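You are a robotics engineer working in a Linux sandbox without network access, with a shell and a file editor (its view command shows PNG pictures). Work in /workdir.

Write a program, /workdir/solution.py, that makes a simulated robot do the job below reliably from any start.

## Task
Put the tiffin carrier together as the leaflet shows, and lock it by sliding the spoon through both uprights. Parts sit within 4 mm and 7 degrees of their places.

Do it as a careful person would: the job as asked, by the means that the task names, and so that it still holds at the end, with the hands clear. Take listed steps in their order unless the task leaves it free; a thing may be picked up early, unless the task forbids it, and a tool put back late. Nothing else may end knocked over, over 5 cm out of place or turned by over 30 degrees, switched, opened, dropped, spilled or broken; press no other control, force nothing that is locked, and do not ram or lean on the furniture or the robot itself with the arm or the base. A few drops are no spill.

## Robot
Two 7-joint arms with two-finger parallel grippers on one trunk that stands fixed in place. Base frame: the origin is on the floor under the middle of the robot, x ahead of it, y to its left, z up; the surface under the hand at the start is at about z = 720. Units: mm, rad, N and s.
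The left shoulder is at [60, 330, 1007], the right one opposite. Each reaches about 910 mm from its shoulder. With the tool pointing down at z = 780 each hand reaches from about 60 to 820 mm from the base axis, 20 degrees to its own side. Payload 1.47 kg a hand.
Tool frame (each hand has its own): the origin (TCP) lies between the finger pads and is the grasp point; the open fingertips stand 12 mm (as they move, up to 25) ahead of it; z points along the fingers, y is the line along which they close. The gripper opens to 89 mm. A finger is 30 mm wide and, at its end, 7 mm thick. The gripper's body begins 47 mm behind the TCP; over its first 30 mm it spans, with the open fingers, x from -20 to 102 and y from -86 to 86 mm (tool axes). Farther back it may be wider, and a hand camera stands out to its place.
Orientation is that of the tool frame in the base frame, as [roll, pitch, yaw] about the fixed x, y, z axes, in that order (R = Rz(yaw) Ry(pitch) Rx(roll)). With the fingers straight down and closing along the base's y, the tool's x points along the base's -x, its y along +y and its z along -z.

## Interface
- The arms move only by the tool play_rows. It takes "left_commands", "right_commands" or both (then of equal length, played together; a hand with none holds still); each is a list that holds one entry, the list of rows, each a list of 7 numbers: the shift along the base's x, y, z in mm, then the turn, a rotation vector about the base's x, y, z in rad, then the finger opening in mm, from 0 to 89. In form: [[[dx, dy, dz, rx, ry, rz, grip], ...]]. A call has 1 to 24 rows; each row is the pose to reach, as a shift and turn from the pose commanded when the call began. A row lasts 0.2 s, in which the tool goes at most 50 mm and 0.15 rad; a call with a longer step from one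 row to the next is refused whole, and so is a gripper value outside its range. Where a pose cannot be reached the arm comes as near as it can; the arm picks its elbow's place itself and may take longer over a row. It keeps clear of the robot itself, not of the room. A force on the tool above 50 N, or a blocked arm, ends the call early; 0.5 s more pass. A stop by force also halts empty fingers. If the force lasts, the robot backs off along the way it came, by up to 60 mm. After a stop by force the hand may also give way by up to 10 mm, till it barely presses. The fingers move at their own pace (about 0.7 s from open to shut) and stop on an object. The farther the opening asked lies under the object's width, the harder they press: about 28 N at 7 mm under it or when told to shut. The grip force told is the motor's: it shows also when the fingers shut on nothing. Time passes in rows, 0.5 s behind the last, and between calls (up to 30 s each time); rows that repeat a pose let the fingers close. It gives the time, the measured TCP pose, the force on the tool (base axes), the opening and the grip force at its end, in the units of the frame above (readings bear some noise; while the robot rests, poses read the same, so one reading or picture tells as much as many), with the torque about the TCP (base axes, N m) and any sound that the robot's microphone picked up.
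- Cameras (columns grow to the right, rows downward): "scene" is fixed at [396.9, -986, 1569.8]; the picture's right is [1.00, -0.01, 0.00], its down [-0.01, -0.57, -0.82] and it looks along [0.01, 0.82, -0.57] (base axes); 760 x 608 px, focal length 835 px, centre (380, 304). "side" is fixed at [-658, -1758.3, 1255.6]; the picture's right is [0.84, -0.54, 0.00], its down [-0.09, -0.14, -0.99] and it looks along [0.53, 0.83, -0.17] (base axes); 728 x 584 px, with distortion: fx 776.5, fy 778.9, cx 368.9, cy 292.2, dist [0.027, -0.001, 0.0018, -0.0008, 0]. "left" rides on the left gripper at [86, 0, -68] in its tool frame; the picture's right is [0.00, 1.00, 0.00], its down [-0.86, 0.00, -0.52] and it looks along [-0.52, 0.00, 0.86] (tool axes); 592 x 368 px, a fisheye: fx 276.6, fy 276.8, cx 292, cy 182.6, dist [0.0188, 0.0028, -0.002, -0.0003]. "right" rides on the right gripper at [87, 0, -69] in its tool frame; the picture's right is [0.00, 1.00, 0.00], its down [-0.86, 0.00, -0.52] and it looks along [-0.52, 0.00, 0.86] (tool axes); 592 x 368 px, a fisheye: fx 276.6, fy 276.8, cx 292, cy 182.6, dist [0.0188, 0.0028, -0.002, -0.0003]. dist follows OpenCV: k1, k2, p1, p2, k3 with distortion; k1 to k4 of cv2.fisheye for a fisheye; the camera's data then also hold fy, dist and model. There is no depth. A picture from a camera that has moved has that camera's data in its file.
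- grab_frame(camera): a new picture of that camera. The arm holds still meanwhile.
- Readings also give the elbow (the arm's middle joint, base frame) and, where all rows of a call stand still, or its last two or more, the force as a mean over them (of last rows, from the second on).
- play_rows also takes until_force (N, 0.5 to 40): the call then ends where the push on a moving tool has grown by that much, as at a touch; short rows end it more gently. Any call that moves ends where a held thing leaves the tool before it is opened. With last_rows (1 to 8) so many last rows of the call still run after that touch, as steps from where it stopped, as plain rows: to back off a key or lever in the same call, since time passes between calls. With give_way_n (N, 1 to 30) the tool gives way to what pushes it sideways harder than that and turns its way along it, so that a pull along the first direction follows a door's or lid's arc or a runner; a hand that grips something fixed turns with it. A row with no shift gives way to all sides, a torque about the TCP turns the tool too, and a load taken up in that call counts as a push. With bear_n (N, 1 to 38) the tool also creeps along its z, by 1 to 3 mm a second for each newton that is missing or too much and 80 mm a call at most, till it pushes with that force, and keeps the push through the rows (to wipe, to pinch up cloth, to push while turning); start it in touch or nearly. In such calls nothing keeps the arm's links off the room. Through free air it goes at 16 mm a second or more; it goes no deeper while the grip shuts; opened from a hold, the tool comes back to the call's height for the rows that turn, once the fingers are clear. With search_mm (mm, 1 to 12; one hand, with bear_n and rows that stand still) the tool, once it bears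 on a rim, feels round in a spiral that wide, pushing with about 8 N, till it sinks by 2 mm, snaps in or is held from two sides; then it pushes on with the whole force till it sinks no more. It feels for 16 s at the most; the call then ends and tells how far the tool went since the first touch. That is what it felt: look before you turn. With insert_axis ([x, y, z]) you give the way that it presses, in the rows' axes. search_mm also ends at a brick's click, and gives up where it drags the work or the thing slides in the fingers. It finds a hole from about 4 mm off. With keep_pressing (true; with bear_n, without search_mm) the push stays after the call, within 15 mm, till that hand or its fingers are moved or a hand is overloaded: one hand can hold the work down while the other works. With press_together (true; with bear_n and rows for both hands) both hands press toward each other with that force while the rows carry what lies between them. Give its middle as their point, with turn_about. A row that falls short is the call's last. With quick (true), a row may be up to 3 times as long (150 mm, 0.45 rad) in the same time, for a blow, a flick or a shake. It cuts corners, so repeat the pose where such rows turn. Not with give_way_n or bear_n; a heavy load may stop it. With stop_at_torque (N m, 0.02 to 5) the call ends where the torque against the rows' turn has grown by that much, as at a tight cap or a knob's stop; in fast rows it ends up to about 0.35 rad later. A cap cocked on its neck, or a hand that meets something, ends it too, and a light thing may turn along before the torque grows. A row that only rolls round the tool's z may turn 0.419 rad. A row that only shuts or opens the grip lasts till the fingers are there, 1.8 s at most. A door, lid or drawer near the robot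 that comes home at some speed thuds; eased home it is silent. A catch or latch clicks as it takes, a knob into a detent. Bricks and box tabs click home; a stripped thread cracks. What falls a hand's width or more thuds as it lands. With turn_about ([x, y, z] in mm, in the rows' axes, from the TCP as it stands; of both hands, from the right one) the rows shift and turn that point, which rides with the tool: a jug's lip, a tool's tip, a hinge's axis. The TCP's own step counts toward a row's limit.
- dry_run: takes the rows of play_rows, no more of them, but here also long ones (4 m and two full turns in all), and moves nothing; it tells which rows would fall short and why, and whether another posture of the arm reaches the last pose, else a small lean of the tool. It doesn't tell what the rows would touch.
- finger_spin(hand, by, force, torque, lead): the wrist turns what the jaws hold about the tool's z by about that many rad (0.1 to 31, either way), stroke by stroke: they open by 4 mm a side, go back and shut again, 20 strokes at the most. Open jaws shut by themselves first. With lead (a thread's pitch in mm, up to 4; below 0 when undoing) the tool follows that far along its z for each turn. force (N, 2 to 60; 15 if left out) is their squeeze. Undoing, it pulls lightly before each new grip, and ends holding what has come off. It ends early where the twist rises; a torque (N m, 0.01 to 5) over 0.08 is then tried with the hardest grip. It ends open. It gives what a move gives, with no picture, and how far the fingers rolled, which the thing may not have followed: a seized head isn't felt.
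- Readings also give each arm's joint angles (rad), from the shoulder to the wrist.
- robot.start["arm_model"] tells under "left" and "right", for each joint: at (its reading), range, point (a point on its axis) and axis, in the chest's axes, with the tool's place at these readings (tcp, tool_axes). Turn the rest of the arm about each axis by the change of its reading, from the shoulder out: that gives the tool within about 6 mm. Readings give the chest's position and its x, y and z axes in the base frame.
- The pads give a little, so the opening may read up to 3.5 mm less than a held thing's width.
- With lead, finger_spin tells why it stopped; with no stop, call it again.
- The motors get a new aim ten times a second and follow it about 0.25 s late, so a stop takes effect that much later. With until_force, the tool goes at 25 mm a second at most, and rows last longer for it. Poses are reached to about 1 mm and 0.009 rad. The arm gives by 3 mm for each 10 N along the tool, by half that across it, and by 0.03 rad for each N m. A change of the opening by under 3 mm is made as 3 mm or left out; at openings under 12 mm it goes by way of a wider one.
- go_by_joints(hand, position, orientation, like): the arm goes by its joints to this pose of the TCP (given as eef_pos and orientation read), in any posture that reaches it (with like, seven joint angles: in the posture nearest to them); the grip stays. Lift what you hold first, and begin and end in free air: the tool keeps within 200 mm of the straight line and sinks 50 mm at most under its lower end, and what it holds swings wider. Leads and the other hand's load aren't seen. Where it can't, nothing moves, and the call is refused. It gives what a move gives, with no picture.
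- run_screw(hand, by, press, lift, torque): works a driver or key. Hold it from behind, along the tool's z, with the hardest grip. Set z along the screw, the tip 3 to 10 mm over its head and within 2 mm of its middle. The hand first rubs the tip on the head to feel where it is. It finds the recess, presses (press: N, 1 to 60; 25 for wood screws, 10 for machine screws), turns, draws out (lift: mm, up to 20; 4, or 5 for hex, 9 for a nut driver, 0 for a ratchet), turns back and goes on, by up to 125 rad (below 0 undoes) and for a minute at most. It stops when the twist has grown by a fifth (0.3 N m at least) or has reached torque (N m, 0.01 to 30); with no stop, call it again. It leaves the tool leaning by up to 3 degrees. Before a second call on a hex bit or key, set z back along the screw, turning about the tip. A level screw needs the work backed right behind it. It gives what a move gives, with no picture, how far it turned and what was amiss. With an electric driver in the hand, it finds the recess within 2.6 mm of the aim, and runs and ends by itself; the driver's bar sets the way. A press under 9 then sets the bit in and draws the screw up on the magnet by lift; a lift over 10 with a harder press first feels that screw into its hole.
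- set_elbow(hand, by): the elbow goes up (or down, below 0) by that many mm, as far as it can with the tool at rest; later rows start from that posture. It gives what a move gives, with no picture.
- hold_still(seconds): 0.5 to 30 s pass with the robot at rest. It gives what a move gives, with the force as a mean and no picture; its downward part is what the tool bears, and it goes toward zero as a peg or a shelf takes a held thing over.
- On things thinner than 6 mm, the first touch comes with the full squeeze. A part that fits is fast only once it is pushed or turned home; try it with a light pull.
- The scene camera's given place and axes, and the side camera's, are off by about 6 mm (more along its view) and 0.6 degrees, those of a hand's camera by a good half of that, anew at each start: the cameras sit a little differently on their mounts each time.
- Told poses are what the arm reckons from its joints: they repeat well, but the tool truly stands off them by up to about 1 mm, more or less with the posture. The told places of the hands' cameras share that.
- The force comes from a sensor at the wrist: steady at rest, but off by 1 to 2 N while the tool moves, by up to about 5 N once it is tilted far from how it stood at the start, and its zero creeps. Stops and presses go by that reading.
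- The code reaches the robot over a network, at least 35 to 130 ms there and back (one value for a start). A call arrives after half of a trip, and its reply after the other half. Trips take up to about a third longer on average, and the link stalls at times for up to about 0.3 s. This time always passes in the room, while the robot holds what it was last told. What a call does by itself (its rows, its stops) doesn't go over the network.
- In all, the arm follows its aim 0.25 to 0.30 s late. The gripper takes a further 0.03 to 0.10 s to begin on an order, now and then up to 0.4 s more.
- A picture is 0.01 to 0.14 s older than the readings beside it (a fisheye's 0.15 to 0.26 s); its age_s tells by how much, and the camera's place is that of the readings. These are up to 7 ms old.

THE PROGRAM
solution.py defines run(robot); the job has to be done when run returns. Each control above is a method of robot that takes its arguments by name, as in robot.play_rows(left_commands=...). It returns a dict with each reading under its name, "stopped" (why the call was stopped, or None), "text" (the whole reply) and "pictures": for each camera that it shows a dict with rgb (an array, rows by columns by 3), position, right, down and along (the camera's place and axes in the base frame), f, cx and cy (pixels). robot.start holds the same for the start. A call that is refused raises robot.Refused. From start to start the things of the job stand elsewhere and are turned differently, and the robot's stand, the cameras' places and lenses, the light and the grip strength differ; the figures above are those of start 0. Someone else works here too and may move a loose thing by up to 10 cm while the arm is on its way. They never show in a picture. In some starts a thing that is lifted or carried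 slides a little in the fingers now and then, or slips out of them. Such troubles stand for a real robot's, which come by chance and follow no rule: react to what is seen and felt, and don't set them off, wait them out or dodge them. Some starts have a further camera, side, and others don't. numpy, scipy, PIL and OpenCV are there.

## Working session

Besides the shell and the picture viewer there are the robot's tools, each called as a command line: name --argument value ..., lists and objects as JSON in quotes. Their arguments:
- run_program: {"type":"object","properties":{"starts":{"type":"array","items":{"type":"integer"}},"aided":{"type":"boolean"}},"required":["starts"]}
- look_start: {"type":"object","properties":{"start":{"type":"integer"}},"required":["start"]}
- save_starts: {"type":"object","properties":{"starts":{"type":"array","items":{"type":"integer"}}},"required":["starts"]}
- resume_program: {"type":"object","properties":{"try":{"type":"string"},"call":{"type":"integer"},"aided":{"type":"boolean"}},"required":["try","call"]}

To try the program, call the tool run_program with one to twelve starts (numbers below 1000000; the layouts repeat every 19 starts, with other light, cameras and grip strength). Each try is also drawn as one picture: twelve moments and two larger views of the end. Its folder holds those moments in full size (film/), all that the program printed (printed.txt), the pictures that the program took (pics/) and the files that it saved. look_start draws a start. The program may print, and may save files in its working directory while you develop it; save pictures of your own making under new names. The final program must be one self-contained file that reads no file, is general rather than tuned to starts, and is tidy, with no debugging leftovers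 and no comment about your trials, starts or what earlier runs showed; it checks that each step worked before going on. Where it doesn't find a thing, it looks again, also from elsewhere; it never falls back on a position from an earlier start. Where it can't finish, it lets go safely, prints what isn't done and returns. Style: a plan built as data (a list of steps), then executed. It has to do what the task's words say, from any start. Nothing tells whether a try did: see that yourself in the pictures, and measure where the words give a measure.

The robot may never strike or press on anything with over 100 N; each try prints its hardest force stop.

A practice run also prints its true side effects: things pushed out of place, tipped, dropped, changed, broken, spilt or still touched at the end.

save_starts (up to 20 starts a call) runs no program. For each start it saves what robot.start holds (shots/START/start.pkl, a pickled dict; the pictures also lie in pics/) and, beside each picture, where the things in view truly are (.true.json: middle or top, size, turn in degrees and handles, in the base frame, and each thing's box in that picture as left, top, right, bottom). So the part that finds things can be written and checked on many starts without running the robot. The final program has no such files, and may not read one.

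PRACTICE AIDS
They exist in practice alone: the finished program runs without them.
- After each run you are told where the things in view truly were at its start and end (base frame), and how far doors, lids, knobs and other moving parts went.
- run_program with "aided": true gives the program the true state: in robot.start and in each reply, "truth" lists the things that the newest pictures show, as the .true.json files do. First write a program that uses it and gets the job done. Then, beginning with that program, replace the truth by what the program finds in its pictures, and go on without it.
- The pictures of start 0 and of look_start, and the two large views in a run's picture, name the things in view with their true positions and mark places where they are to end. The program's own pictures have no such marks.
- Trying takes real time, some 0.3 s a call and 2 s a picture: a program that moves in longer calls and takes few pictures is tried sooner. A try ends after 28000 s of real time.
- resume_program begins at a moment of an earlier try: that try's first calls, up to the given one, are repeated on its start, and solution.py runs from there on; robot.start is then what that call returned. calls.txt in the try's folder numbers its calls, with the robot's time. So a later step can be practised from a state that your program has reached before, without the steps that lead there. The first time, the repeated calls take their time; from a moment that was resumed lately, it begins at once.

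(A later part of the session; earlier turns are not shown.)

```bash
cd /workdir && cat src/a_geometry.py src/b_vision.py
```

```text
"""Assemble a three-tier tiffin carrier and lock it with its spoon.

PLAN lists the leaflet's steps. Every part is found by fitting an edge model of
it to pictures of the hand cameras, which calibrate themselves on the fingers and
the parts. One arm works at a time. A part's pose in the fingers is measured anew
at each stage of its way, and each step is checked before the next one begins.

Units are mm, rad and N. A pose is a 4 x 4 matrix.
"""
import contextlib
import itertools
from collections import Counter
from dataclasses import dataclass, replace

import cv2
import numpy as np
from numpy.linalg import inv, norm
from scipy.spatial import Delaunay
from scipy.spatial.distance import cdist
from scipy.spatial.transform import Rotation

TABLE = 720.0                           # height of the table top
UP = np.array([0.0, 0.0, 1.0])


class Setback(Exception):
    """Something went otherwise than planned; the step may be tried again."""


class OutOfReach(Setback):
    """An arm has fallen short of the pose that was asked."""


class Stuck(Exception):
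    """The job cannot be finished."""


# ---------------------------------------------------------------- geometry

def cheapest(options):
    """The (cost, choice) that costs least."""
    return min(options, key=lambda option: option[0], default=(np.inf, None))


def affordable(options, count):
    """So many of the (cost, ...) that cost least, without those that are impossible."""
    return sorted((option for option in options if option[0] < np.inf), key=lambda option: option[0])[:count]


def unit(v):
    return v / (norm(v, axis=-1, keepdims=True) + 1e-12)


def wrap(angle, period=2 * np.pi):
    return (angle + period / 2) % period - period / 2


def pose(shift=(0, 0, 0), turn=(0, 0, 0)):
    T = np.eye(4)
    T[:3, :3] = Rotation.from_rotvec(turn).as_matrix()
    T[:3, 3] = shift
    return T


def level(position, yaw=0.0):
    return pose(position, (0, 0, yaw))


def pointing_down(position, yaw, lean=0.0):
    """Tool pose with the camera's side toward yaw; lean tips the fingers toward that side."""
    return level(position, yaw) @ rolled(np.pi) @ pose(turn=(0, lean, 0))


def apply(T, points):
    return points @ T[:3, :3].T + T[:3, 3]


def rotvec(R):
    return Rotation.from_matrix(R[:3, :3]).as_rotvec()


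def yaw_of(T):
    return np.arctan2(T[1, 0], T[0, 0])


def tilt_of(T):
    return np.arccos(np.clip(T[2, 2], -1, 1))


def slant_of(tool):
    """How far a tool is from pointing down."""
    return np.pi - tilt_of(tool)


def rolled(angle):
    return pose(turn=(angle, 0, 0))


def turned(angle):
    return pose(turn=(0, 0, angle))


def heading(position, along):
    """The pose with its x in this direction and its y level."""
    return level(position, np.arctan2(along[1], along[0])) @ pose(turn=(0, -np.arcsin(unit(along)[2]), 0))


def unrolled(T):
    return heading(T[:3, 3], T[:3, 0])


def drawn_back(tool, distance):
    return tool @ pose(-distance * UP)


def raised(T, height):
    return pose(height * UP) @ T


def at_height(T, z):
    return raised(T, z - T[2, 3])


def gap(A, B):
    return norm(A[:3, 3] - B[:3, 3])


def around(T, reach=130):
    """A region of the table: x0, x1, y0, y1."""
    return T[0, 3] - reach, T[0, 3] + reach, T[1, 3] - reach, T[1, 3] + reach


def inside(region, T):
    return region[0] < T[0, 3] < region[1] and region[2] < T[1, 3] < region[3]


def nudged(T, step):
    """T shifted by step[:3] and turned about its own origin by step[3:], in base axes."""
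    out = pose(T[:3, 3] + step[:3], step[3:])
    out[:3, :3] = out[:3, :3] @ T[:3, :3]
    return out


def difference(A, B):
    """The step that nudges B onto A."""
    return np.r_[A[:3, 3] - B[:3, 3], rotvec(A[:3, :3] @ B[:3, :3].T)]


# ---------------------------------------------------------------- edge models

class Shape:
    """A thing's edges, as sample points, and the simple solids that hide what lies behind it.

    A sample has a point, a tangent and either the normals of the two faces that meet
    there or, on a round body, the radius by which the outline stands off the point.
    Samples come in groups, each of which has to be confirmed for a fit to convince.
    """

    def __init__(self, spacing=2.0):
        self.spacing = spacing
        self.group = 0
        self.samples = np.zeros((0, 14))
        self.solids = np.zeros((0, 9))

    def add(self, points, tangents, face_a=0, face_b=0, radius=0):
        rows = np.zeros((len(points), 14))
        rows[:, 0:3], rows[:, 3:6], rows[:, 6:9], rows[:, 9:12] = points, tangents, face_a, face_b
        rows[:, 12], rows[:, 13] = radius, self.group
        self.samples = np.vstack([self.samples, rows])

    def line(self, a, b, face_a=0, face_b=0, radius=0):
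        a, b = np.array(a, float), np.array(b, float)
        count = max(1, int(norm(b - a) / self.spacing - 0.3))
        self.add(np.linspace(a, b, count + 2)[1:-1], unit(b - a), face_a, face_b, radius)

    def rod(self, a, b, radius):
        self.line(a, b, radius=radius)
        self.line(a, b, radius=-radius)

    def ring(self, radius, z, facing=1, outward=1):
        angles = np.linspace(0, 2 * np.pi, int(12 + 1.6 * radius), endpoint=False)
        out = np.column_stack([np.cos(angles), np.sin(angles), 0 * angles])
        self.add(radius * out + z * UP, np.cross(UP, out), outward * out, facing * UP)

    def plate(self, corners, low, high, axes=(0, 1, 2), skip=(), hole=False):
        """The edges of both faces of a convex polygon that is extruded from low to high."""
        basis, corners = np.eye(3)[list(axes)], np.array(corners, float)
        for i, (a, b) in enumerate(zip(corners, np.roll(corners, -1, 0))):
            if i in skip:
                continue
            side = unit(np.array([b[1] - a[1], a[0] - b[0]]))
            side *= np.sign(side @ (a - corners.mean(0))) * (-1 if hole else 1)
            for h, facing in ((low, np.sign(low - high)), (high, np.sign(high - low))):
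                self.line(np.r_[a, h] @ basis, np.r_[b, h] @ basis, np.r_[side, 0] @ basis, facing * basis[2])

    def slotted(self, outer, slot, low, high, axes=(0, 1, 2), skip=(3,)):
        """A strip with a slot in it; outer and slot are (start, end, half width)."""
        for (a, b, w), hole in ((outer, False), (slot, True)):
            self.plate([(a, -w), (b, -w), (b, w), (a, w)], low, high, axes, () if hole else skip, hole)
        basis, (a, b, w) = np.eye(3)[list(axes)], outer
        for u0, u1, v0, v1 in ((a, slot[0], -w, w), (slot[1], b, -w, w), (a, b, slot[2], w), (a, b, -w, -slot[2])):
            self.box(np.array([u0, v0, low]) @ basis, np.array([u1, v1, high]) @ basis)

    def box(self, a, b, rounded=(0, 0, 0)):
        """A solid box, or a cylinder that is round across the two axes marked in rounded."""
        self.solids = np.vstack([self.solids, np.r_[np.minimum(a, b) + 0.15, np.maximum(a, b) - 0.15, rounded]])

    def drum(self, radius, low, high):
        self.box((-radius, -radius, low), (radius, radius, high), (1, 1, 0))

    def hides(self, points, eye):
        """Which points have one of the solids between them and the eye (own frame)."""
        hidden = np.zeros(len(points), bool)
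        ray = eye - points
        ray[np.abs(ray) < 1e-9] = 1e-9
        low, high, rounded = self.solids[:, 0:3], self.solids[:, 3:6], self.solids[:, 6:9]
        near = np.flatnonzero(np.less(*self.crossing(points, ray, low.min(0), high.max(0))))
        p, d = points[near, None], ray[near, None]
        enter, leave = self.crossing(p, d, low, high)
        p, d = (p - (low + high) / 2) * 2 * rounded / (high - low), d * 2 * rounded / (high - low)
        closest = np.clip(-(p * d).sum(-1) / ((d * d).sum(-1) + 1e-12), enter, np.maximum(enter, leave))
        hidden[near] = ((enter < leave) & (norm(p + closest[..., None] * d, axis=-1) < 1)).any(1)
        return hidden

    @staticmethod
    def crossing(start, ray, low, high):
        a, b = (low - start) / ray, (high - start) / ray
        return (np.maximum(np.minimum(a, b).max(-1), 0.4 / norm(ray, axis=-1)),
                np.minimum(np.maximum(a, b).min(-1), 1))

    def outline(self, eye):
        """Points, tangents, weights and groups of the edges that the eye sees (own frame)."""
        s = self.samples
        toward = unit(eye - s[:, 0:3])
        a, b = (s[:, 6:9] * toward).sum(1), (s[:, 9:12] * toward).sum(1)
        points = s[:, 0:3] + s[:, 12:13] * unit(np.cross(s[:, 3:6], toward))
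        weights = np.where((s[:, 12] != 0) | (a * b < 0), 1.0, np.where(a > 0, 0.3, 0.0))
        shown = np.flatnonzero(weights)
        if len(self.solids):
            shown = shown[~self.hides(points[shown], eye)]
        return points[shown], s[shown, 3:6], weights[shown], s[shown, 13].astype(int)

    def clearance(self, points):
        """How far the nearest of the points is from the solids (own frame)."""
        low, high, rounded = self.solids[:, 0:3], self.solids[:, 3:6], self.solids[:, 6:9]
        off, half = np.abs(points[:, None] - (low + high) / 2), (high - low) / 2
        flat = norm(np.maximum(off - half, 0) * (1 - rounded), axis=-1)
        radial = np.maximum(norm(off * rounded, axis=-1) - (half * rounded).max(1), 0)
        return np.hypot(flat, radial).min(initial=np.inf)

    def joined(self, other, shift):
        """This shape with the other one standing in it at that place."""
        s = Shape()
        s.samples = np.vstack([self.samples, other.samples + np.r_[shift, np.zeros(11)]])
        s.solids = np.vstack([self.solids, other.solids + np.r_[shift, shift, 0, 0, 0]])
        return s

    def bulk(self, spacing=12.0):
        """Points that fill the solids, for judging clearance."""
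        clouds = []
        for solid in self.solids:
            low, high, rounded = solid[0:3], solid[3:6], solid[6:9]
            axes = [np.linspace(-1, 1, 2 + int(size / spacing)) for size in high - low]
            cloud = np.stack(np.meshgrid(*axes), -1).reshape(-1, 3)
            cloud /= 1 + rounded * (np.maximum(norm(cloud * rounded, axis=1, keepdims=True), 1) - 1)
            clouds.append((low + high) / 2 + cloud * (high - low) / 2)
        return np.vstack(clouds)


# A part's origin is the middle of its foot; x runs through its slots, or toward the spoon's bowl.
UPRIGHT_TOP, BOWL_X, SPOON_TIP_X = 198.0, 71.7, -94.0


def frame_shape():
    s = Shape()
    s.ring(45.9, 3.4)
    s.ring(45.9, 0, facing=-1)
    s.drum(45.9, 0, 3.4)
    for k in (-1, 1):
        inner, outer, w = k * 58.2, k * 60.9, 7.85
        s.group = 0
        s.plate([(k * 47, -w), (inner, -w), (inner, w), (k * 47, w)], 0, 3.4, skip=(1, 3))
        s.box((k * 40, -w, 0), (inner, w, 3.4))
        s.group = 1
        s.slotted((2, 185.9, w), (172.3, 181.7, 5.3), inner, outer, (2, 1, 0), skip=(1, 3))
        s.plate([(185.9, -w), (197.9, -2.9), (197.9, 2.9), (185.9, w)], inner, outer, (2, 1, 0), skip=(3,))
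        s.box((inner, -4, 185.9), (outer, 4, 197.9))
    return s


def tin_shape(height):
    s = Shape()
    s.ring(51.9, height)
    s.ring(49.85, height, outward=-1)
    s.ring(51.9, height - 3.5, facing=-1)
    s.ring(51.9, 6.7, facing=-1)
    s.rod((0, 0, 6), (0, 0, height - 5), 51.9)
    s.drum(51.9, 6.7, height - 0.4)
    s.group = 1
    for k in (-1, 1):
        s.slotted((k * 52, k * 66, 12.4), (k * 55.9, k * 63.2, 9.65), height - 15.6, height - 9.3)
    return s


def lid_shape():
    s = Shape()
    s.ring(52.6, 8.6)
    s.ring(52.6, 7, facing=-1)
    s.drum(52.6, 7, 8.6)
    s.group = 1
    s.ring(10.5, 25)
    s.ring(8.5, 8.6, facing=-1)
    s.rod((0, 0, 17), (0, 0, 25), 10.5)
    s.drum(10.5, 16, 25)
    s.drum(8.5, 8.6, 16)
    return s


def handle_shape():
    s = Shape()
    angles = np.arange(24) * np.pi / 12
    out = np.column_stack([0 * angles, np.cos(angles), np.sin(angles)])
    s.rod((-36, 0, 65.1), (36, 0, 65.1), 7.8)
    s.box((-36, -7.5, 57.6), (36, 7.5, 72.6), (0, 1, 1))
    for k in (-1, 1):
        s.group = 0
        around, chamfer = np.cross((1, 0, 0), out), unit(out + (k, 0, 0))
        s.add(7.8 * out + (k * 35.9, 0, 65.1), around, out, chamfer)
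        s.add(6.4 * out + (k * 37.5, 0, 65.1), around, chamfer, (k, 0, 0))
        for j in (-1, 1):
            s.rod((k * 45.9, j * 11.4, 22.6), (k * 45.9, j * 11.4, 37.9), 1.9)
            s.rod((k * 45.9, j * 11.4, 37.9), (k * 37.3, j * 4.5, 57.1), 1.9)
        s.plate([(0, -14.1), (k * 48, -14.1), (k * 48, 14.1), (0, 14.1)], 20.6, 22.6, skip=(1, 3))
        s.box((0, -14.1, 20.6), (k * 48, 14.1, 22.6))
        s.plate([(0, -19.8), (19.5, -19.8), (19.5, 19.8), (0, 19.8)], k * 36.7, k * 39.1, (2, 1, 0), skip=(3,))
        s.box((k * 36.7, -19.8, 0), (k * 39.1, 19.8, 19.5))
        s.group = 1
        s.slotted((k * 48, k * 68, 14.1), (k * 55.9, k * 63.3, 9.6), 20.6, 22.6)
    return s


def spoon_shape():
    """The origin lies on the shaft's axis."""
    s = Shape()
    s.plate([(49, -3.9), (-86, -3.9), (-86, 3.9), (49, 3.9)], -1, 1, skip=(1, 3))
    s.box((-86, -3.9, -1), (52, 3.9, 1))
    s.box((BOWL_X - 19, -12, -4), (BOWL_X + 19, 12, 0), (1, 1, 0))
    s.group = 1
    angles = np.linspace(-2.7, 2.7, 50)
    c, n = np.cos(angles), np.sin(angles)
    s.add(np.column_stack([BOWL_X + 21 * c, 14.1 * n, 1 + 0 * c]),
          unit(np.column_stack([-21 * n, 14.1 * c, 0 * c])), radius=0.01)
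    s.group, s.spacing = 0, 0.7
    for k in (-1, 1):
        s.line((-86, k * 3.9, 0.6), (SPOON_TIP_X, k * 2.2, 0.6), radius=0.01)
    s.spacing = 0.4
    s.line((SPOON_TIP_X, -2, 0.6), (SPOON_TIP_X, 2, 0.6), radius=0.01)
    return s


def spoon_profile_shape():
    """The spoon as seen edge-on; the second group is the underside of its bowl."""
    s = Shape()
    for z in (-1, 1):
        s.line((-86, 0, z), (49, 0, z), radius=0.01)
    s.line((BOWL_X - 21, 0, 1), (BOWL_X + 21, 0, 1), radius=0.01)
    s.group = 1
    angles = np.linspace(-1, 1, 30)
    c, n = np.cos(angles), np.sin(angles)
    s.add(np.column_stack([BOWL_X + 21 * n, 0 * c, 1 - 5.6 * c]),
          unit(np.column_stack([21 * c, 0 * c, 5.6 * n])), radius=0.01)
    return s


def spoon_rest_shape():
    """Its solids, in the frame of the spoon that lies on it."""
    s = Shape()
    s.box((-96, -16, -25.6), (50, 16, -19))
    s.box((50, -13, -25.6), (75, 13, -22))
    for x in (-72, 40):
        s.box((x, -16, -19), (x + 10, 16, -1))
    return s


def on_leaflet(x, up):
    """A point of the leaflet's board, from the middle of its lower edge; y runs to the back."""
    return np.array([x, 0.485 * up, 2 + 0.875 * up])


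def leaflet_shape():
    s = Shape(8.0)
    border, panels = (210, (2, 302), (-210, 210)), (202, (97, 185, 271), (-202, -101, 0, 101))
    for group, (half_width, rows, columns) in enumerate((border, panels)):
        s.group = group
        for up in rows:
            s.line(on_leaflet(-half_width, up), on_leaflet(half_width, up), radius=0.01)
        for x in columns:
            s.line(on_leaflet(x, rows[0]), on_leaflet(x, rows[-1]), radius=0.01)
    for up in range(2, 303, 15):
< truncated lines 400-410 >
...s opening down to a narrow one."""
    corners = [(x, y * (opening / 2 + 7), finger_tip(20)) for x in (-15, 15) for y in (-1, 1)]
    return apply(tool, np.array(corners))[:, 2].min()


def hand_shape(opening, whole=False):
    """The gripper's solids in the tool frame; if whole, with its wrist and camera."""
    s, half, tip = Shape(), opening / 2, finger_tip(opening)
    for k in (-1, 1):
        s.box((-17, k * (half - 0.5), tip - 14), (16, k * (half + 8.5), tip))
        s.box((-17, k * (half - 0.5), tip - 48), (16, k * (half + 15), tip - 12))
        s.box((-17, k * min(half - 1, 12), -50), (17, k * (half + 24), tip - 36))
        s.box((-17, k * half, -62), (17, k * (half + 44), tip - 48))
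    s.box((-26, -58, -80), (26, 58, -44))
    if whole:
        s.box((-31, -54, -115), (31, 54, -75))
        s.box((-14, -60, -175), (14, 60, -75))
        s.drum(43, -240, -100)
        s.box((-66, -22, -130), (-30, 22, -76))
        s.box((68, -18, -100), (104, 18, -47))
        s.box((40, -12, -150), (90, 12, -80))
    return s


def open_fingers_shape():
    """Straight outlines of the fully open fingers, as the hand's own camera sees them."""
    s = Shape(1.0)
    for k in (-1, 1):
        for a, b in (((-12, 45.5, 12.23), (11, 45.5, 12.23)), ((-16.58, 45.5, 10), (-16.58, 45.5, -18)),
                     ((14.82, 52.25, 9.7), (14.82, 52.25, -0.3)), ((14.82, 48, 10.68), (14.82, 52, 10.68))):
            s.line(np.multiply(a, (1, k, 1)), np.multiply(b, (1, k, 1)), radius=1e-6)
    return s


# ---------------------------------------------------------------- pictures

class Camera:
    """A hand's fisheye camera at one pose of the tool."""

    def __init__(self, hand, tool):
        self.hand, self.tool = hand, tool
        self.own = [(hand_shape(hand.opening), tool)]           # what rides along and blocks the view
        self.load = [(hand.held.shape, tool @ hand.hold)] if hand.held else []

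    @property
    def pose(self):
        return self.tool @ self.hand.mount

    def project(self, points):
        lens, T = self.hand.lens, self.pose
        p = (points - T[:3, 3]) @ T[:3, :3]
        r = np.hypot(p[..., 0], p[..., 1]) + 1e-9
        angle = np.minimum(np.arctan2(r, p[..., 2]), 1.5)
        scale = angle * np.polyval(np.r_[lens["dist"][::-1], 1], angle * angle) / r
        return p[..., :2] * scale[..., None] * (lens["f"], lens["fy"]) + (lens["cx"], lens["cy"])

    def sees(self, points, blockers=()):
        """Which points lie in the picture, with none of the blockers (shape, pose) before them."""
        lens, pixels = self.hand.lens, self.project(points)
        seen = ((pixels > 3) & (pixels < np.subtract(lens["rgb"].shape[1::-1], 4))).all(1)
        seen &= norm(pixels - (lens["cx"], lens["cy"]), axis=1) < 1.04 * lens["f"]
        for shape, T in blockers:
            back = inv(T)
            seen[seen] = ~shape.hides(apply(back, points[seen]), apply(back, self.pose[:3, 3]))
        return seen


class View(Camera):
    """A picture, kept as brightness and two colour contrasts."""

    CHANNELS = np.array([[0.33, 0.34, 0.33], [0.9, 0, -0.9], [-0.5, 1, -0.5]])

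    def __init__(self, hand, rgb):
        super().__init__(hand, hand.tool)
        self.rgb = rgb
        pixels = rgb[10:230:4, 60:-60:4].reshape(-1, 3)
        self.table_colour = np.median(pixels[pixels.sum(1) >= np.median(pixels.sum(1))], axis=0) + 1
        contrasts = (rgb * (165 / self.table_colour.mean())) @ self.CHANNELS.T
        self.image = cv2.GaussianBlur(contrasts.astype(np.float32), (0, 0), 0.7)

    def sample(self, pixels, how=cv2.INTER_LINEAR):
        return cv2.remap(self.image, pixels.astype(np.float32), None, how, borderMode=cv2.BORDER_REPLICATE)

    def nearest_edges(self, pixels, normals, reach):
        """Offset along each normal of the likeliest edge, and its strength from 0 to 1."""
        span = np.ceil(2.5 * reach + 1.5)
        steps = np.arange(-span, span + 0.1, 0.5)
        across = pixels[:, None] + steps[:, None] * normals[:, None]
        along = (normals[:, ::-1] * (1, -1))[:, None]
        before, middle, after = (self.sample(across + k * along, cv2.INTER_CUBIC) for k in (-1.2, 0, 1.2))
        profile = (before + middle + after) / 3
        slope = norm(profile[:, 2:] - profile[:, :-2], axis=2)
        sideways = norm(after - before, axis=2)[:, 2:-2] / 2.4
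        a, b, c, steps = slope[:, :-2], slope[:, 1:-1], slope[:, 2:], steps[2:-2]
        strength = ((b >= a) & (b > c)) * b * b / (b * b + 16 + 4 * sideways * sideways)
        best = np.arange(len(pixels)), (strength * np.exp(-0.5 * (steps / reach) ** 2)).argmax(1)
        a, b, c = a[best], b[best], c[best]
        return steps[best[1]] + np.clip(0.25 * (a - c) / (a - 2 * b + c - 1e-9), -0.25, 0.25), strength[best]


class Match:
    """A shape's visible edges at one pose, each paired with an edge of the picture."""

    def __init__(self, shape, T, view, reach, blockers):
        eye = view.pose[:3, 3]
        points, tangents, weights, groups = shape.outline(apply(inv(T), eye))
        points = apply(T, points)
        seen = view.sees(points, blockers)
        self.points, self.weights, self.groups = points[seen], weights[seen], groups[seen]
        self.offsets = self.trust = self.agreement = np.zeros(0)
        self.slopes = np.zeros((0, 3))
        if not seen.any():
            return
        self.pixels = view.project(self.points)
        motion = np.stack([view.project(self.points + 0.01 * axis) - self.pixels for axis in np.eye(3)], 1) / 0.01
        along = np.einsum("nij,ni->nj", motion, tangents[seen] @ T[:3, :3].T)
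        normals = unit(along[:, ::-1] * (1, -1))
        self.weights = self.weights * np.minimum(norm(along, axis=1), 1.5) / 1.5
        self.slopes = np.einsum("nij,nj->ni", motion, normals)
        self.offsets, strength = view.nearest_edges(self.pixels, normals, reach)
        self.trust = self.weights * strength / (1 + (self.offsets / (0.7 * reach)) ** 2)
        self.agreement = self.weights * strength * np.exp(-0.5 * (self.offsets / reach) ** 2)

    def jacobian(self, centre):
        """Pixels per shift of the points and per turn about centre."""
        return np.hstack([self.slopes, np.cross(self.points - centre, self.slopes)])


@dataclass
class Fit:
    pose: np.ndarray
    shown: np.ndarray                   # by group, how much of the edges is in view
    confirmed: np.ndarray               # and how much of that the pictures confirm

    @property
    def seen(self):
        return self.shown.sum()

    @property
    def merit(self):
        """The confirmed share, ruled by the worse group; a hidden group counts as middling."""
        return 1 / np.mean((self.shown + 3) / (self.confirmed + 1.2)) if self.seen > 30 else 0.0

    @property
    def evidence(self):
        """Like merit, but it counts for less where most of the thing would be hidden."""
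        return self.seen * (self.merit - 0.25)

    @property
    def best_share(self):
        return (self.confirmed / (self.shown + 3)).max()


def rate(shape, T, views, blockers, reach=1.0):
    matches = [Match(shape, T, view, reach, blockers(view)) for view in views]
    weights, agreement, groups = (np.concatenate([getattr(m, name) for m in matches])
                                  for name in ("weights", "agreement", "groups"))
    return Fit(T, np.bincount(groups, weights, 2), np.bincount(groups, agreement, 2))


def fit(shape, start, views, blockers, spread, reaches=(3, 2, 1.5, 1, 1, 1), expected=None):
    """Move the shape onto the pictures' edges; spread says how far it may stray from the expected pose."""
    T, prior = start, np.diag(1 / np.square(spread))
    for reach in reaches:
        H, b = prior.copy(), prior @ difference(start if expected is None else expected, T)
        for view in views:
            match = Match(shape, T, view, reach, blockers(view))
            J = match.jacobian(T[:3, 3])
            H += J.T @ (J * match.trust[:, None]) / reach ** 2
            b += J.T @ (match.trust * match.offsets) / reach ** 2
        T = nudged(T, np.linalg.solve(H, b))
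    return rate(shape, T, views, blockers)


def promising(shape, poses, views, blockers, count, reach=3.0):
    return sorted(poses, key=lambda T: -rate(shape, T, views, blockers, reach).merit)[:count]


def best_of(fits):
    return max(fits, key=lambda f: f.merit, default=Fit(None, np.zeros(2), np.zeros(2)))


def loose_fits(shape, guesses, views, blockers, count):
    """Fits that start from so many of the most promising guesses."""
    return [fit(shape, T, views, blockers, LOOSE, (5, 3, 2, 1.5, 1, 1, 1))
            for T in promising(shape, guesses, views, blockers, count)]


def calibrate(hand, views, landmarks, reaches):
    """Correct the hand's camera mount by its open fingers and by things that stand still.

    A landmark is (shape, pose, blockers); the thing's place and yaw are left free.
    """
    fingers, free = open_fingers_shape(), [0, 1, 5]
    prior = np.diag(1 / np.square([5, 5, 8, 0.007, 0.007, 0.007]))

    def mount_jacobian(match, view):
        return -match.jacobian(view.pose[:3, 3]) @ np.kron(np.eye(2), view.pose[:3, :3])

    for reach in reaches:
        error = inv(hand.told_mount) @ hand.mount
        H, b = prior.copy(), -prior @ difference(error, np.eye(4))
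        for view in views:
            match = Match(fingers, view.tool, view, reach, ())
            J, trust = mount_jacobian(match, view), match.trust / len(views) / reach ** 2
            H += J.T @ (J * trust[:, None])
            b += J.T @ (trust * match.offsets)
        for shape, T, blockers in landmarks:
            T = fit(shape, T, views, blockers, ON_TABLE, (2, reach)).pose
            joint_H, joint_b = np.diag([0] * 6 + [0.01, 0.01, 10]), np.zeros(9)
            for view in views:
                match = Match(shape, T, view, reach, blockers(view))
                J = np.hstack([mount_jacobian(match, view), match.jacobian(T[:3, 3])[:, free]])
                joint_H += 0.1 * J.T @ (J * match.trust[:, None])
                joint_b += 0.1 * J.T @ (match.trust * match.offsets)
            coupling = joint_H[:6, 6:] @ inv(joint_H[6:, 6:])
            H += joint_H[:6, :6] - coupling @ joint_H[6:, :6]
            b += joint_b[:6] - coupling @ joint_b[6:]
        step = np.linalg.solve(H, b)
        hand.mount = hand.mount @ pose(step[:3], step[3:])


def find_fingers(hand, views):
    """Calibrate by the open fingers alone, from several guesses, and keep the mount that fits them best."""
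    fingers, mounts = open_fingers_shape(), []
    for shift in itertools.product((-9, -3, 3, 9), (-9, -3, 3, 9), (-14, -5, 5, 14)):
        hand.mount = hand.told_mount @ pose(shift)
        calibrate(hand, views, [], (7, 5, 3, 2, 1.5, 1, 1))
        mounts.append((-sum(Match(fingers, view.tool, view, 1, ()).agreement.sum() for view in views), hand.mount))
    hand.mount = cheapest(mounts)[1]


ON_TABLE = (8, 8, 0.02, 1e-4, 1e-4, 0.15)           # spreads for fit
PERCHED = (6, 6, 1, 0.03, 0.03, 0.05)
SHIFTED = (3, 3, 3, 0.001, 0.001, 0.001)
SNUG = (0.3, 0.3, 0.3, 0.006, 0.006, 0.006)
SLID = (1.2, 1.2, 1.2, 0.03, 0.03, 0.03)
LOOSE = (6, 6, 6, 0.12, 0.12, 0.15)
GRID, DIRECTIONS = 2.0, 12                          # cell size and edge directions of a search


def edge_maps(views, xs, ys, z):
    """For each edge direction, how much the views agree on an edge at each cell of a level plane."""
    cells = np.stack([*np.meshgrid(xs, ys), np.full((len(ys), len(xs)), z)], -1)
    total, count = np.zeros((DIRECTIONS, len(ys), len(xs)), np.float32), 0.5
    for view in views:
        coarse = cells[::4, ::4]
        rays = view.pose[:3, 3] - coarse
        usable = view.sees(coarse.reshape(-1, 3), view.own + view.load).reshape(coarse.shape[:2])
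        usable = (usable * np.clip(4 * (unit(rays)[..., 2] - 0.4), 0, 1)).astype(np.float32)
        usable = cv2.resize(cv2.erode(usable, np.ones((3, 3))), cells.shape[1::-1])
        flat = view.sample(view.project(cells))
        gx, gy = (cv2.Sobel(flat, cv2.CV_32F, i, 1 - i, scale=0.125) for i in (1, 0))
        xx, yy, xy = (gx * gx).sum(2), (gy * gy).sum(2), (gx * gy).sum(2)
        facing = np.arctan2(2 * xy, xx - yy) / 2
        strength = (xx + yy) / (xx + yy + 25)
        for k in range(DIRECTIONS):
            edge = cv2.dilate(strength * np.cos(facing - k * np.pi / DIRECTIONS) ** 12, np.ones((2, 2)))
            total[k] += usable * (cv2.GaussianBlur(edge, (0, 0), 0.7) - cv2.blur(edge, (13, 13)))
        count = count + usable
    return total / count


def plan_peaks(plan, yaws, views, region, count):
    """The level poses on the table, within region, at which the plan's edges show best in the views.

    plan lists groups (height above the table, marks), which all have to show. A mark is x, y and
    the angle of the edge's normal.
    """
    margin = int(max(norm(marks[:, :2], axis=1).max() for _, marks in plan) / GRID) + 2
    xs = np.arange(region[0] - margin * GRID, region[1] + margin * GRID, GRID)
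    ys = np.arange(region[2] - margin * GRID, region[3] + margin * GRID, GRID)
    maps = {height: edge_maps(views, xs, ys, TABLE + height) for height in dict(plan)}
    rows, columns = len(ys) - 2 * margin, len(xs) - 2 * margin
    best, best_yaw = np.full((rows, columns), -np.inf, np.float32), np.zeros((rows, columns))
    for yaw in yaws:
        total = 1
        for height, marks in plan:
            cells = np.rint(marks[:, :2] @ turned(yaw)[:2, :2].T / GRID).astype(int) + margin
            bins = np.rint((marks[:, 2] + yaw) * DIRECTIONS / np.pi).astype(int) % DIRECTIONS
            shown = sum(maps[height][k, j:j + rows, i:i + columns] for (i, j), k in zip(cells, bins))
            total = total * np.maximum(shown / len(marks) + 0.01, 0)
        best_yaw[total > best] = yaw
        best = np.maximum(best, total)
    peaks = []
    for _ in range(count):
        j, i = np.unravel_index(best.argmax(), best.shape)
        peaks.append(level((xs[i + margin] - GRID / 2, ys[j + margin] - GRID / 2, TABLE), best_yaw[j, i]))
        best[max(j - 7, 0):j + 8, max(i - 7, 0):i + 8] = -np.inf
    return peaks


TINTS = {"steel": (-0.04, -0.10), "green": (-0.17, -0.05), "yellow": (0.08, 0.16), "red": (0.22, -0.02)}


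def colour_at(points, views):
    """The tint, as log ratios red/green and green/blue against the table, that most of the points show."""
    shades = []
    for view in views:
        pixels = np.rint(view.project(points[view.sees(points, view.own + view.load)])).astype(int)
        shades.append(-np.diff(np.log((view.rgb[pixels[:, 1], pixels[:, 0]] + 4.0) / view.table_colour)))
    shades = np.vstack(shades) - TINTS["steel"]
    votes = {name: np.sum((unit(shades) @ unit(np.subtract(tint, TINTS["steel"])) > 0.9)
                          & (norm(shades, axis=1) > 0.09)) for name, tint in TINTS.items()}
    name = max(votes, key=votes.get)
    return name if votes[name] > 0.2 * len(shades) else "steel"
```

```bash
cd /workdir && sed -n 395,415p src/a_geometry.py; cat src/c_parts.py src/d_hand.py
```

```text
        for up in rows:
            s.line(on_leaflet(-half_width, up), on_leaflet(half_width, up), radius=0.01)
        for x in columns:
            s.line(on_leaflet(x, rows[0]), on_leaflet(x, rows[-1]), radius=0.01)
    for up in range(2, 303, 15):
        s.box(on_leaflet(-210, up) + (0, 1, -2), on_leaflet(210, up) + (0, 3, 0))
    return s


def finger_tip(opening):
    """How far the fingertips stand ahead of the TCP."""
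    return np.interp(opening, (0, 20, 50, 70, 89), (23.8, 24.8, 22.8, 18.7, 12.0))


def lowest_point(tool, opening):
    """Height of the fingers' lowest corner, from this opening down to a narrow one."""
    corners = [(x, y * (opening / 2 + 7), finger_tip(20)) for x in (-15, 15) for y in (-1, 1)]
    return apply(tool, np.array(corners))[:, 2].min()


def hand_shape(opening, whole=False):


# ---------------------------------------------------------------- the parts

def oval(a, b=None, centre=0.0):
    b = b or a
    angles = np.linspace(0, 2 * np.pi, int(8 + a), endpoint=False)
    c, s = np.cos(angles), np.sin(angles)
    return np.column_stack([centre + a * c, b * s, np.arctan2(a * s, b * c)])


def sides(start, end, half_width, y=0.0):
    return np.array([(x, y + k * half_width, np.pi / 2) for x in np.arange(start + 2, end, 6.0) for k in (-1, 1)])


def ends(half_length, start, end):
    return np.array([(k * half_length, y, 0) for y in np.arange(start + 1, end, 3.0) for k in (-1, 1)])


@dataclass
class Lie:
    """A way in which a part rests on the table."""
    plan: list                          # the level edges that it shows, see plan_peaks
    yaws: tuple = (0.0,)                # at which that plan is tried
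    height: float = 0.0                 # of the part's origin
    roll: float = 0.0

    def at(self, T):
        """The part's pose over T, a level pose on the table."""
        return raised(T, self.height) @ rolled(self.roll)

    def lifted(self, by):
        """The same on something that is so high."""
        return replace(self, plan=[(z + by, marks) for z, marks in self.plan], height=self.height + by)


@dataclass(eq=False)
class Grasp:
    """Tool poses in a part's frame."""
    closing: np.ndarray                 # as the fingers close
    carrying: np.ndarray                # once the part has settled between the pads
    cost: float
    opening: float                      # of the fingers on their way to it
    width: tuple                        # range of the opening when the part is held
    deeper: float = 0.0                 # how much deeper the fingers go, unless they touch the table before


def pinches(fingertips, opening, width, leans, tips=(0,)):
    """Grasps with the fingertips at this point. Leaning and tipping buy reach; the first lean is the best."""
    grasps = []
    for lean, tip in itertools.product(leans, tips):
        tool = drawn_back(pointing_down(np.add(fingertips, 15 * abs(np.sin(lean)) * UP), 0, lean), 24)
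        tipped = drawn_back(drawn_back(tool, -12) @ rolled(tip), 12)
        grasps.append(Grasp(tipped, tool, 12 * abs(lean - leans[0]) + 70 * tip ** 2, opening, width))
    return grasps


def pickup(fingertips, cost, *how):
    """A grasp for a fallen part, with the fingertips at this pose."""
    return Grasp(drawn_back(fingertips, 24), drawn_back(fingertips, 24), 30 + cost, *how)


def presses(points, roll=0.0):
    """Ways to set the shut fingers on these points of a fallen part, which lies with this roll."""
    tips = [pose(point) @ rolled(-roll) @ pointing_down((0, 0, 0), yaw) @ rolled(tip) @ pose((0, -7 * np.sign(tip), 0))
            for point in points for yaw in np.arange(8) * np.pi / 4 for tip in (0, -0.6, 0.6)]
    return [pickup(T, 25 + 8 * slant_of(rolled(roll) @ T), 0, None, 8) for T in tips]


@dataclass(eq=False)
class Part:
    name: str
    shape: Shape
    lies: list = ()                     # the first is how it is laid out
    round_plan: bool = False            # whether their level edges look the same at any yaw
    period: float = 2 * np.pi           # the turn after which the part looks the same; 0 for any turn
    grasps: list = ()
    pickups: list = ()
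    presses: list = ()
    colour: str = None
    colour_points: np.ndarray = None
    profile: Shape = None               # of a flat part, which looks the same from above and below
    pose: np.ndarray = None             # where it was last seen
    fallen: bool = False                # whether it may have turned over
    face_up: bool = False               # whether a flat part has been seen to lie right side up on the table

    def __post_init__(self):
        self.bulk = self.shape.bulk()

    def lies_flat(self):
        return any(abs(self.pose[2, 3] - TABLE - lie.height) < 1.5 and abs(tilt_of(self.pose) - lie.roll) < 0.01
                   for lie in self.lies)

    def twins(self, T):
        """All poses at which the part would look as it does at T."""
        turns = np.arange(0, 2 * np.pi - 1e-6, self.period or np.pi / 6)
        return [T @ turned(turn) for turn in turns]

    def lowest(self, T):
        return apply(T, self.bulk)[:, 2].min()

    def shift(self, A, B):
        """How far its points move at most between two poses."""
        return norm(apply(A, self.bulk) - apply(B, self.bulk), axis=1).max()


LEANS = (0, -0.2, 0.2, -0.35, 0.35)
HALF_TURN, FULL_TURN = np.arange(0, np.pi, 0.04), np.arange(0, 2 * np.pi, 0.04)


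def make_tin(name, height, colour):
    rim = oval(50.5)
    wall = np.array([(x, y, height - depth) for x, y in rim[:, :2] for depth in (20, 28)])
    grasps = []
    for y in (-51, 51):
        grasps += pinches((0, y, max(height - 34, 12)), 36, (1.5, 12), LEANS, (0, -0.3, 0.3))
        grasps += pinches((0, y, height - 24), 36, (1.5, 12), LEANS[:1], (-0.55, 0.55, -0.75, 0.75))
    return Part(name, tin_shape(height), [Lie([(height, rim)])], True, np.pi, grasps, colour=colour, colour_points=wall)


def make_handle():
    upright = Lie([(22, sides(-68, 68, 14)), (22, ends(68, -14, 14)), (65, sides(-38, 38, 8))], HALF_TURN)
    on_side = Lie([(8, sides(-38, 38, 8, -63)), (32, sides(-68, 68, 1, -24.4)), (41, ends(38, -24, -5))],
                  FULL_TURN, 24.05, 1.823)
    by_plate = [pickup(pose((70, -k * 9, 21.6)) @ rolled(k * np.pi / 2), 0, 32, (0.3, 5)) for k in (-1, 1)]
    by_foot = [pickup(pose((38, -k * 9, -1)) @ rolled(k * np.pi / 2) @ turned(-k * np.pi / 2), 1, 32, (0.3, 5))
               for k in (-1, 1)]
    by_end = pinches((-58, 0, 4), 42, (22, 32), (0.3, 0.45, 0.6))
    return Part("handle", handle_shape(), [upright, on_side], False, np.pi, pinches((0, 0, 40), 44, (11, 19), LEANS),
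                by_plate + by_foot + by_end, presses([(0, 7.5, 63.2)], on_side.roll))


def make_spoon():
    outline = [sides(SPOON_TIP_X, 50, 4), oval(21, 14, BOWL_X)]
    lies = [Lie([(height + 1, marks) for marks in outline], FULL_TURN, height) for height in (25.6, 2.5)]
    by_bowl = pinches((BOWL_X + 2, 0, -20), 46, (22, 31), (-0.15, -0.28, -0.42, 0))
    by_shaft = [pickup(pointing_down((x, 0, 1), yaw), cost + np.pi - yaw, 24, (4, 10), 14)
                for x, cost in ((-70, 5), (-50, 2), (-30, 0), (-10, 9), (10, 10), (30, 11)) for yaw in (0, np.pi)]
    return Part("spoon", spoon_shape(), lies, grasps=by_bowl, pickups=by_shaft,
                presses=presses([(x, 0, 1) for x in (BOWL_X, 0, -78)]), profile=spoon_profile_shape())


def make_leaflet():
    """It faces the robot."""
    lines = [(on_leaflet(start, up), end)
             for start, end, up in ((-202, 202, 97), (-202, 202, 185), (64, 113, 41), (64, 113, 51))]
    plan = [(z, sides(start, end, 0, y)[::2]) for (start, y, z), end in lines]
    return Part("leaflet", leaflet_shape(), [Lie(plan, np.arange(-0.4, 0.4, 0.02) - np.pi / 2)])


def make_parts():
    parts = [
        Part("frame", frame_shape(), [Lie([(3, oval(46))])], True, np.pi),
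        make_tin("deep tin", 62, "green"),
        make_tin("medium tin", 52, "yellow"),
        make_tin("shallow tin", 42, "red"),
        Part("lid", lid_shape(), [Lie([(8, oval(52.6)), (22, oval(10.5))])], True, 0,
             pinches((0, 0, 10.5), 46, (16, 25), LEANS)),
        make_handle(),
        make_spoon(),
    ]
    return {part.name: part for part in parts}


def sightings(lie, views, region, count):
    """Poses in the region at which a part may be lying in this way."""
    return [lie.at(T) for T in plan_peaks(lie.plan, lie.yaws, views, region, count)]


def search_lying(part, lie, views, blockers, region):
    peaks = sightings(lie, views, region, 5)
    peaks = [T for T in peaks if not part.colour or colour_at(apply(T, part.colour_points), views) == part.colour]
    if part.round_plan and part.period:
        peaks = [best_yaw(part.shape, T, views, blockers) for T in peaks[:3]]
    peaks = promising(part.shape, peaks, views, blockers, 3, 2)
    return best_of(fit(part.shape, T, views, blockers, ON_TABLE) for T in peaks)


def best_yaw(shape, T, views, blockers):
    nearest = sorted((view for view in views if view.sees(T[None, :3, 3])[0]), key=lambda view: gap(view.pose, T))
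    turns = [T @ turned(yaw) for yaw in np.arange(0, np.pi, 0.06)]
    return promising(shape, turns, nearest[:3] or views, blockers, 1, 2)[0]


def search_leaning(part, views, blockers, region):
    """Fit a long part that lies with one end or both on something.

    In a single view it looks much as if it lay on the table; the other views tell how high its ends are.
    """
    lie, guesses = part.lies[-1], []
    for view in views:
        eye = view.pose[:3, 3]
        for T in promising(part.shape, sightings(lie, [view], region, 4), [view], blockers, 2):
            tips = apply(T, np.array([(70, 0, 0), (-70, 0, 0)]))
            for lifts in itertools.product((0, 8, 17, 27, 42, 60, 80), repeat=2):
                head, tail = tips + (eye - tips) * np.array(lifts)[:, None] / (eye[2] - T[2, 3])
                guesses.append(heading(head, head - tail) @ pose((-70, 0, 0)) @ rolled(lie.roll))
    return best_of(loose_fits(part.shape, guesses, views, blockers, 6))


# ---------------------------------------------------------------- the hands

LONGEST_REACH = 648.0                   # from the shoulder to the wrist
FOREARM_RADIUS = 48.0
EASY_POSTURE = np.array([-0.2, -0.3, 0.0, 2.05, 0.0, 1.4, -1.0])      # joint angles, with the hand over the table


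def robot_front(points):
    """The x ahead of which these points of a load are clear of the trunk and, higher up, of the upper arms."""
    return 185 + np.interp(np.abs(points[:, 1]), (170, 260), (0, 70)) * np.interp(points[:, 2], (870, 940), (0, 1))


class Hand:
    """One arm: its readings, its camera's mount, its load and its moves."""

    def __init__(self, robot, name):
        self.robot, self.name = robot, name
        self.side = 1 if name == "left" else -1
        self.model, self.chest = robot.start["arm_model"][name], pose(robot.start["chest position"])
        self.shoulder = apply(self.chest, np.array(self.model["point"][0]))
        self.read(robot.start)
        self.aim, self.grip = self.tool, self.opening       # as last commanded
        self.held, self.hold = None, None                   # the load and its pose in the tool frame
        self.cant = 0.0                                     # a flat load's roll, which the hold leaves out
        self.grasp = None                                   # the one in use
        self.cramped = False                                # whether the arm's posture has hindered a move
        self.lens = robot.start["pictures"][name]
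        axes = np.column_stack([self.lens[axis] for axis in ("right", "down", "along")])
        self.told_mount = self.mount = inv(self.tool) @ pose(self.lens["position"], rotvec(axes))
        self.rest = pointing_down((300, self.side * 540 + 20, 1060), -self.side * 1.4)

    def read(self, reply):
        turn = Rotation.from_euler("xyz", reply[self.name + "_orientation"]).as_rotvec()
        self.tool = pose(reply[self.name + "_eef_pos"], turn)
        self.opening = reply[self.name + "_grip_width"]
        self.joints = np.array(reply[self.name + "_joint angles"])

    @property
    def load(self):
        """The pose of what is held."""
        return self.tool @ self.hold

    @property
    def awry(self):
        """Whether the load has turned over between the fingers."""
        return bool(self.held) and self.opening < self.grasp.width[0]

    @property
    def parked(self):
        return gap(self.aim, self.rest) < 20

    def picture(self):
        return View(self, self.robot.grab_frame(camera=self.name)["pictures"][self.name]["rgb"])

    def bearing(self, T):
        return np.arctan2(*(T[:2, 3] - self.shoulder[:2])[::-1])

    def over(self, T, roll):
        """The tool pointing down at T, with the wrist rolled that far from its middle."""
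        return pointing_down(T[:3, 3], self.bearing(T) + roll)

    def tool_at(self, joints):
        """Roughly where these joint angles put the tool."""
        T, model = self.chest, self.model
        for turn, point, axis in zip(joints - model["at"], np.array(model["point"]), np.array(model["axis"])):
            T = T @ pose(point, turn * axis) @ pose(-point)
        return T @ pose(model["tcp"], rotvec(np.transpose(model["tool_axes"])))

    def wrist(self, T):
        back = T[:3, 3] - 247 * T[:3, 2]
        out = back - self.shoulder
        return back - 76 * unit(out - (out @ T[:3, 2]) * T[:3, 2])

    def forearm(self, T):
        """Points of the forearm's axis next to the wrist, as low as they can be."""
        wrist = self.wrist(T)
        return wrist + np.outer((0, 50, 100), unit(self.shoulder - wrist))

    def strain(self, T):
        """How awkward a tool pose is for this arm; infinite if out of reach. An empty hand plans with a margin."""
        reach = norm(self.wrist(T) - self.shoulder)
        if not 135 < reach < LONGEST_REACH - (0 if self.held else 2.5):
            return np.inf
        roll = abs(wrap(yaw_of(T) - self.bearing(T)))
        return (max(reach - 590, 0) / 30) ** 2 + (max(230 - reach, 0) / 40) ** 2 + (max(roll - 2.3, 0) / 0.4) ** 2

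    def footprint(self, tools):
        """Points of the floor plan that the arm passes over at these tool poses."""
        joints = [(self.shoulder, self.wrist(T), T[:3, 3]) for T in tools]
        return np.vstack([np.linspace(a, b, 10)[:, :2] for chain in joints for a, b in zip(chain, chain[1:])])

    def route(self, waypoints, step, turn_step):
        """Tool poses along straight lines through the waypoints; the wrist rolls the way that is free."""
        here, roll, poses = self.aim, self.side * self.joints[6], []
        for there in waypoints:
            yaws = np.array([yaw_of(here), yaw_of(there)])
            tilts = [rotvec(inv(pointing_down((0, 0, 0), yaw)) @ T) for yaw, T in zip(yaws, (here, there))]
            roll += wrap(yaws[0] - self.bearing(here) - roll)
            new_roll = roll + wrap(yaws[1] - self.bearing(there) - roll)
            if abs(new_roll) > np.pi and abs(wrap(yaws[1] - yaws[0])) + gap(here, there) / 300 > 0.6:
                new_roll = wrap(new_roll)
            turn = new_roll + self.bearing(there) - roll - self.bearing(here)
            count = int(max(1, np.ceil(gap(here, there) / step),
                            np.ceil((abs(turn) + norm(tilts[1] - tilts[0])) / turn_step)))
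            for share in np.arange(1, count + 1) / count:
                position = here[:3, 3] + share * (there[:3, 3] - here[:3, 3])
                tilt = tilts[0] + share * (tilts[1] - tilts[0])
                poses.append(pointing_down(position, yaws[0] + share * turn) @ pose(turn=tilt))
            here, roll = there, new_roll
        return poses

    def commands(self, poses):
        rows, turn = [], np.zeros(3)
        for T in poses:
            step = difference(T, self.aim)
            turn = min(step[3:], step[3:] - 2 * np.pi * unit(step[3:]), key=lambda option: norm(option - turn))
            rows.append([float(value) for value in (*step[:3], *turn, self.grip)])
        return {self.name + "_commands": [rows]}

    def can_follow(self, waypoints):
        try:
            reply = self.robot.dry_run(**self.commands(self.route(waypoints, 2000, 1.5)[:24]))
        except self.robot.Refused:
            return False
        self.cramped |= "at its end" in reply["text"]
        return "would fall short" not in reply["text"]

    def play(self, poses, **options):
        """Play up to 24 rows. True if they ran to their end, False after a touch."""
        try:
            reply = self.robot.play_rows(**self.commands(poses), **options)
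        except self.robot.Refused as reason:
            raise Setback(f"the {self.name} arm has refused a move ({reason})")
        was_awry = self.awry
        self.read(reply)
        stop = reply["stopped"] or ""
        short = "out of reach" in reply["text"]
        self.cramped |= short and "stretched" not in reply["text"]
        if stop or short:
            self.aim = self.tool
        else:                           # take up any drift beyond the motors' own coarseness
            error, coarseness = difference(self.tool, poses[-1]), np.repeat([0.6, 0.005], 3)
            self.aim = nudged(poses[-1], error - np.clip(error, -coarseness, coarseness))
        if self.held and ("left the tool" in stop or self.opening < min(self.grasp.width[0], 1.5)):
            part, self.held = self.held, None
            part.pose, part.fallen = part.lies[0].at(level((*self.load[:2, 3], TABLE), yaw_of(self.load))), True
            raise Setback(f"the {part.name} has left the fingers")
        if self.awry and not was_awry:
            raise Setback(f"the {self.held.name} has turned over in the fingers")
        if short:
            raise OutOfReach(f"the {self.name} arm has fallen short")
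        if stop and "as was asked" not in stop:
            raise Setback(f"the {self.name} arm was stopped ({stop})")
        return not stop

    def follow(self, poses, touch=None):
        """Play these rows and come to rest. With touch (N), False if something was in the way."""
        poses, options = poses + poses[-1:] * 3, {"until_force": touch} if touch else {}
        return all(self.play(poses[i:i + 22], **options) for i in range(0, len(poses), 22))

    def go(self, T, step=None, touch=None):
        step = step or (5 if touch else 25)
        return self.follow(self.route([T], step, min(step / 150, 0.11)), touch)

    def feel_to(self, T, step=None, touch=6.0):
        """Move where the way should be free, stopping at the first touch."""
        if not self.go(T, step=step, touch=touch):
            raise Setback(f"something is in the {self.name} hand's way")

    def aloft(self, T):
        """T at a height where the hand and its load clear everything on the table."""
        hanging = T[2, 3] - self.held.lowest(T @ self.hold) if self.held else 0
        if self.awry:
            hanging = np.ptp(self.held.bulk, axis=0).max()
        return self.within_reach(at_height(T, max(T[2, 3], TABLE + max(294, UPRIGHT_TOP + 34 + hanging))))

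    def within_reach(self, T):
        """T, drawn toward the shoulder if it is too far out, or pushed ahead if the load is too near the robot."""
        inward = np.r_[unit(self.shoulder[:2] - T[:2, 3]), 0]
        while norm(self.wrist(T) - self.shoulder) > LONGEST_REACH - 2 and norm(self.shoulder[:2] - T[:2, 3]) > 300:
            T = pose(2 * inward) @ T
        load = apply(T @ self.hold, self.held.bulk) if self.held else np.zeros((0, 3))
        return pose(((robot_front(load) - load[:, 0]).max(initial=0), 0, 0)) @ T

    def travel(self, T):
        """Go up and across to above T."""
        pace = (35, 0.11) if self.held else (42, 0.14)
        rows = [self.within_reach(row) for row in self.route([self.aloft(self.aim), self.aloft(T)], *pace)]
        self.follow(self.route(rows, 48, 0.145))

        self.grip = opening
        self.play([self.aim] * 2)

    def take(self, part, T):
        """Close the fingers on the part, which is at T."""
        grasp = self.grasp
        self.set_grip(0)
        if not grasp.width[0] < self.opening < grasp.width[1]:
            raise Setback(f"the {self.name} fingers have not closed on the {part.name}")
        self.held, self.hold, self.cant = part, inv(grasp.carrying) @ grasp.closing @ inv(self.tool) @ T, 0.0

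    def note_hold(self, T):
        """The load has been seen at T."""
        self.hold = seen = inv(self.tool) @ T
        if self.held.profile:
            self.hold = unrolled(seen) @ rolled(np.pi * (seen[2, 2] < 0))
            self.cant = rotvec(inv(self.hold) @ seen)[0]

    def release(self):
        self.held = None
        if self.grasp and self.grip < self.grasp.opening:
            self.set_grip(self.grasp.opening)

    def force(self):
        return np.array(self.robot.hold_still(seconds=0.5)[self.name + "_wrist_force"])

    def park(self):
        if not self.parked:
            self.travel(self.rest)

    def unwind(self):
        """Go by the joints, in small steps, to a posture that leaves them all room."""
        count = int(np.abs(EASY_POSTURE - self.joints).max() / 0.2) + 1
        for joints in np.linspace(self.joints, EASY_POSTURE, count + 1)[1:]:
            T = self.aloft(self.tool_at(joints))
            angles = Rotation.from_matrix(T[:3, :3]).as_euler("xyz")
            with contextlib.suppress(self.robot.Refused):
                self.read(self.robot.go_by_joints(hand=self.name, position=T[:3, 3].tolist(),
                                                  orientation=angles.tolist(), like=joints.tolist()))
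        self.aim, self.cramped = self.tool, False
```

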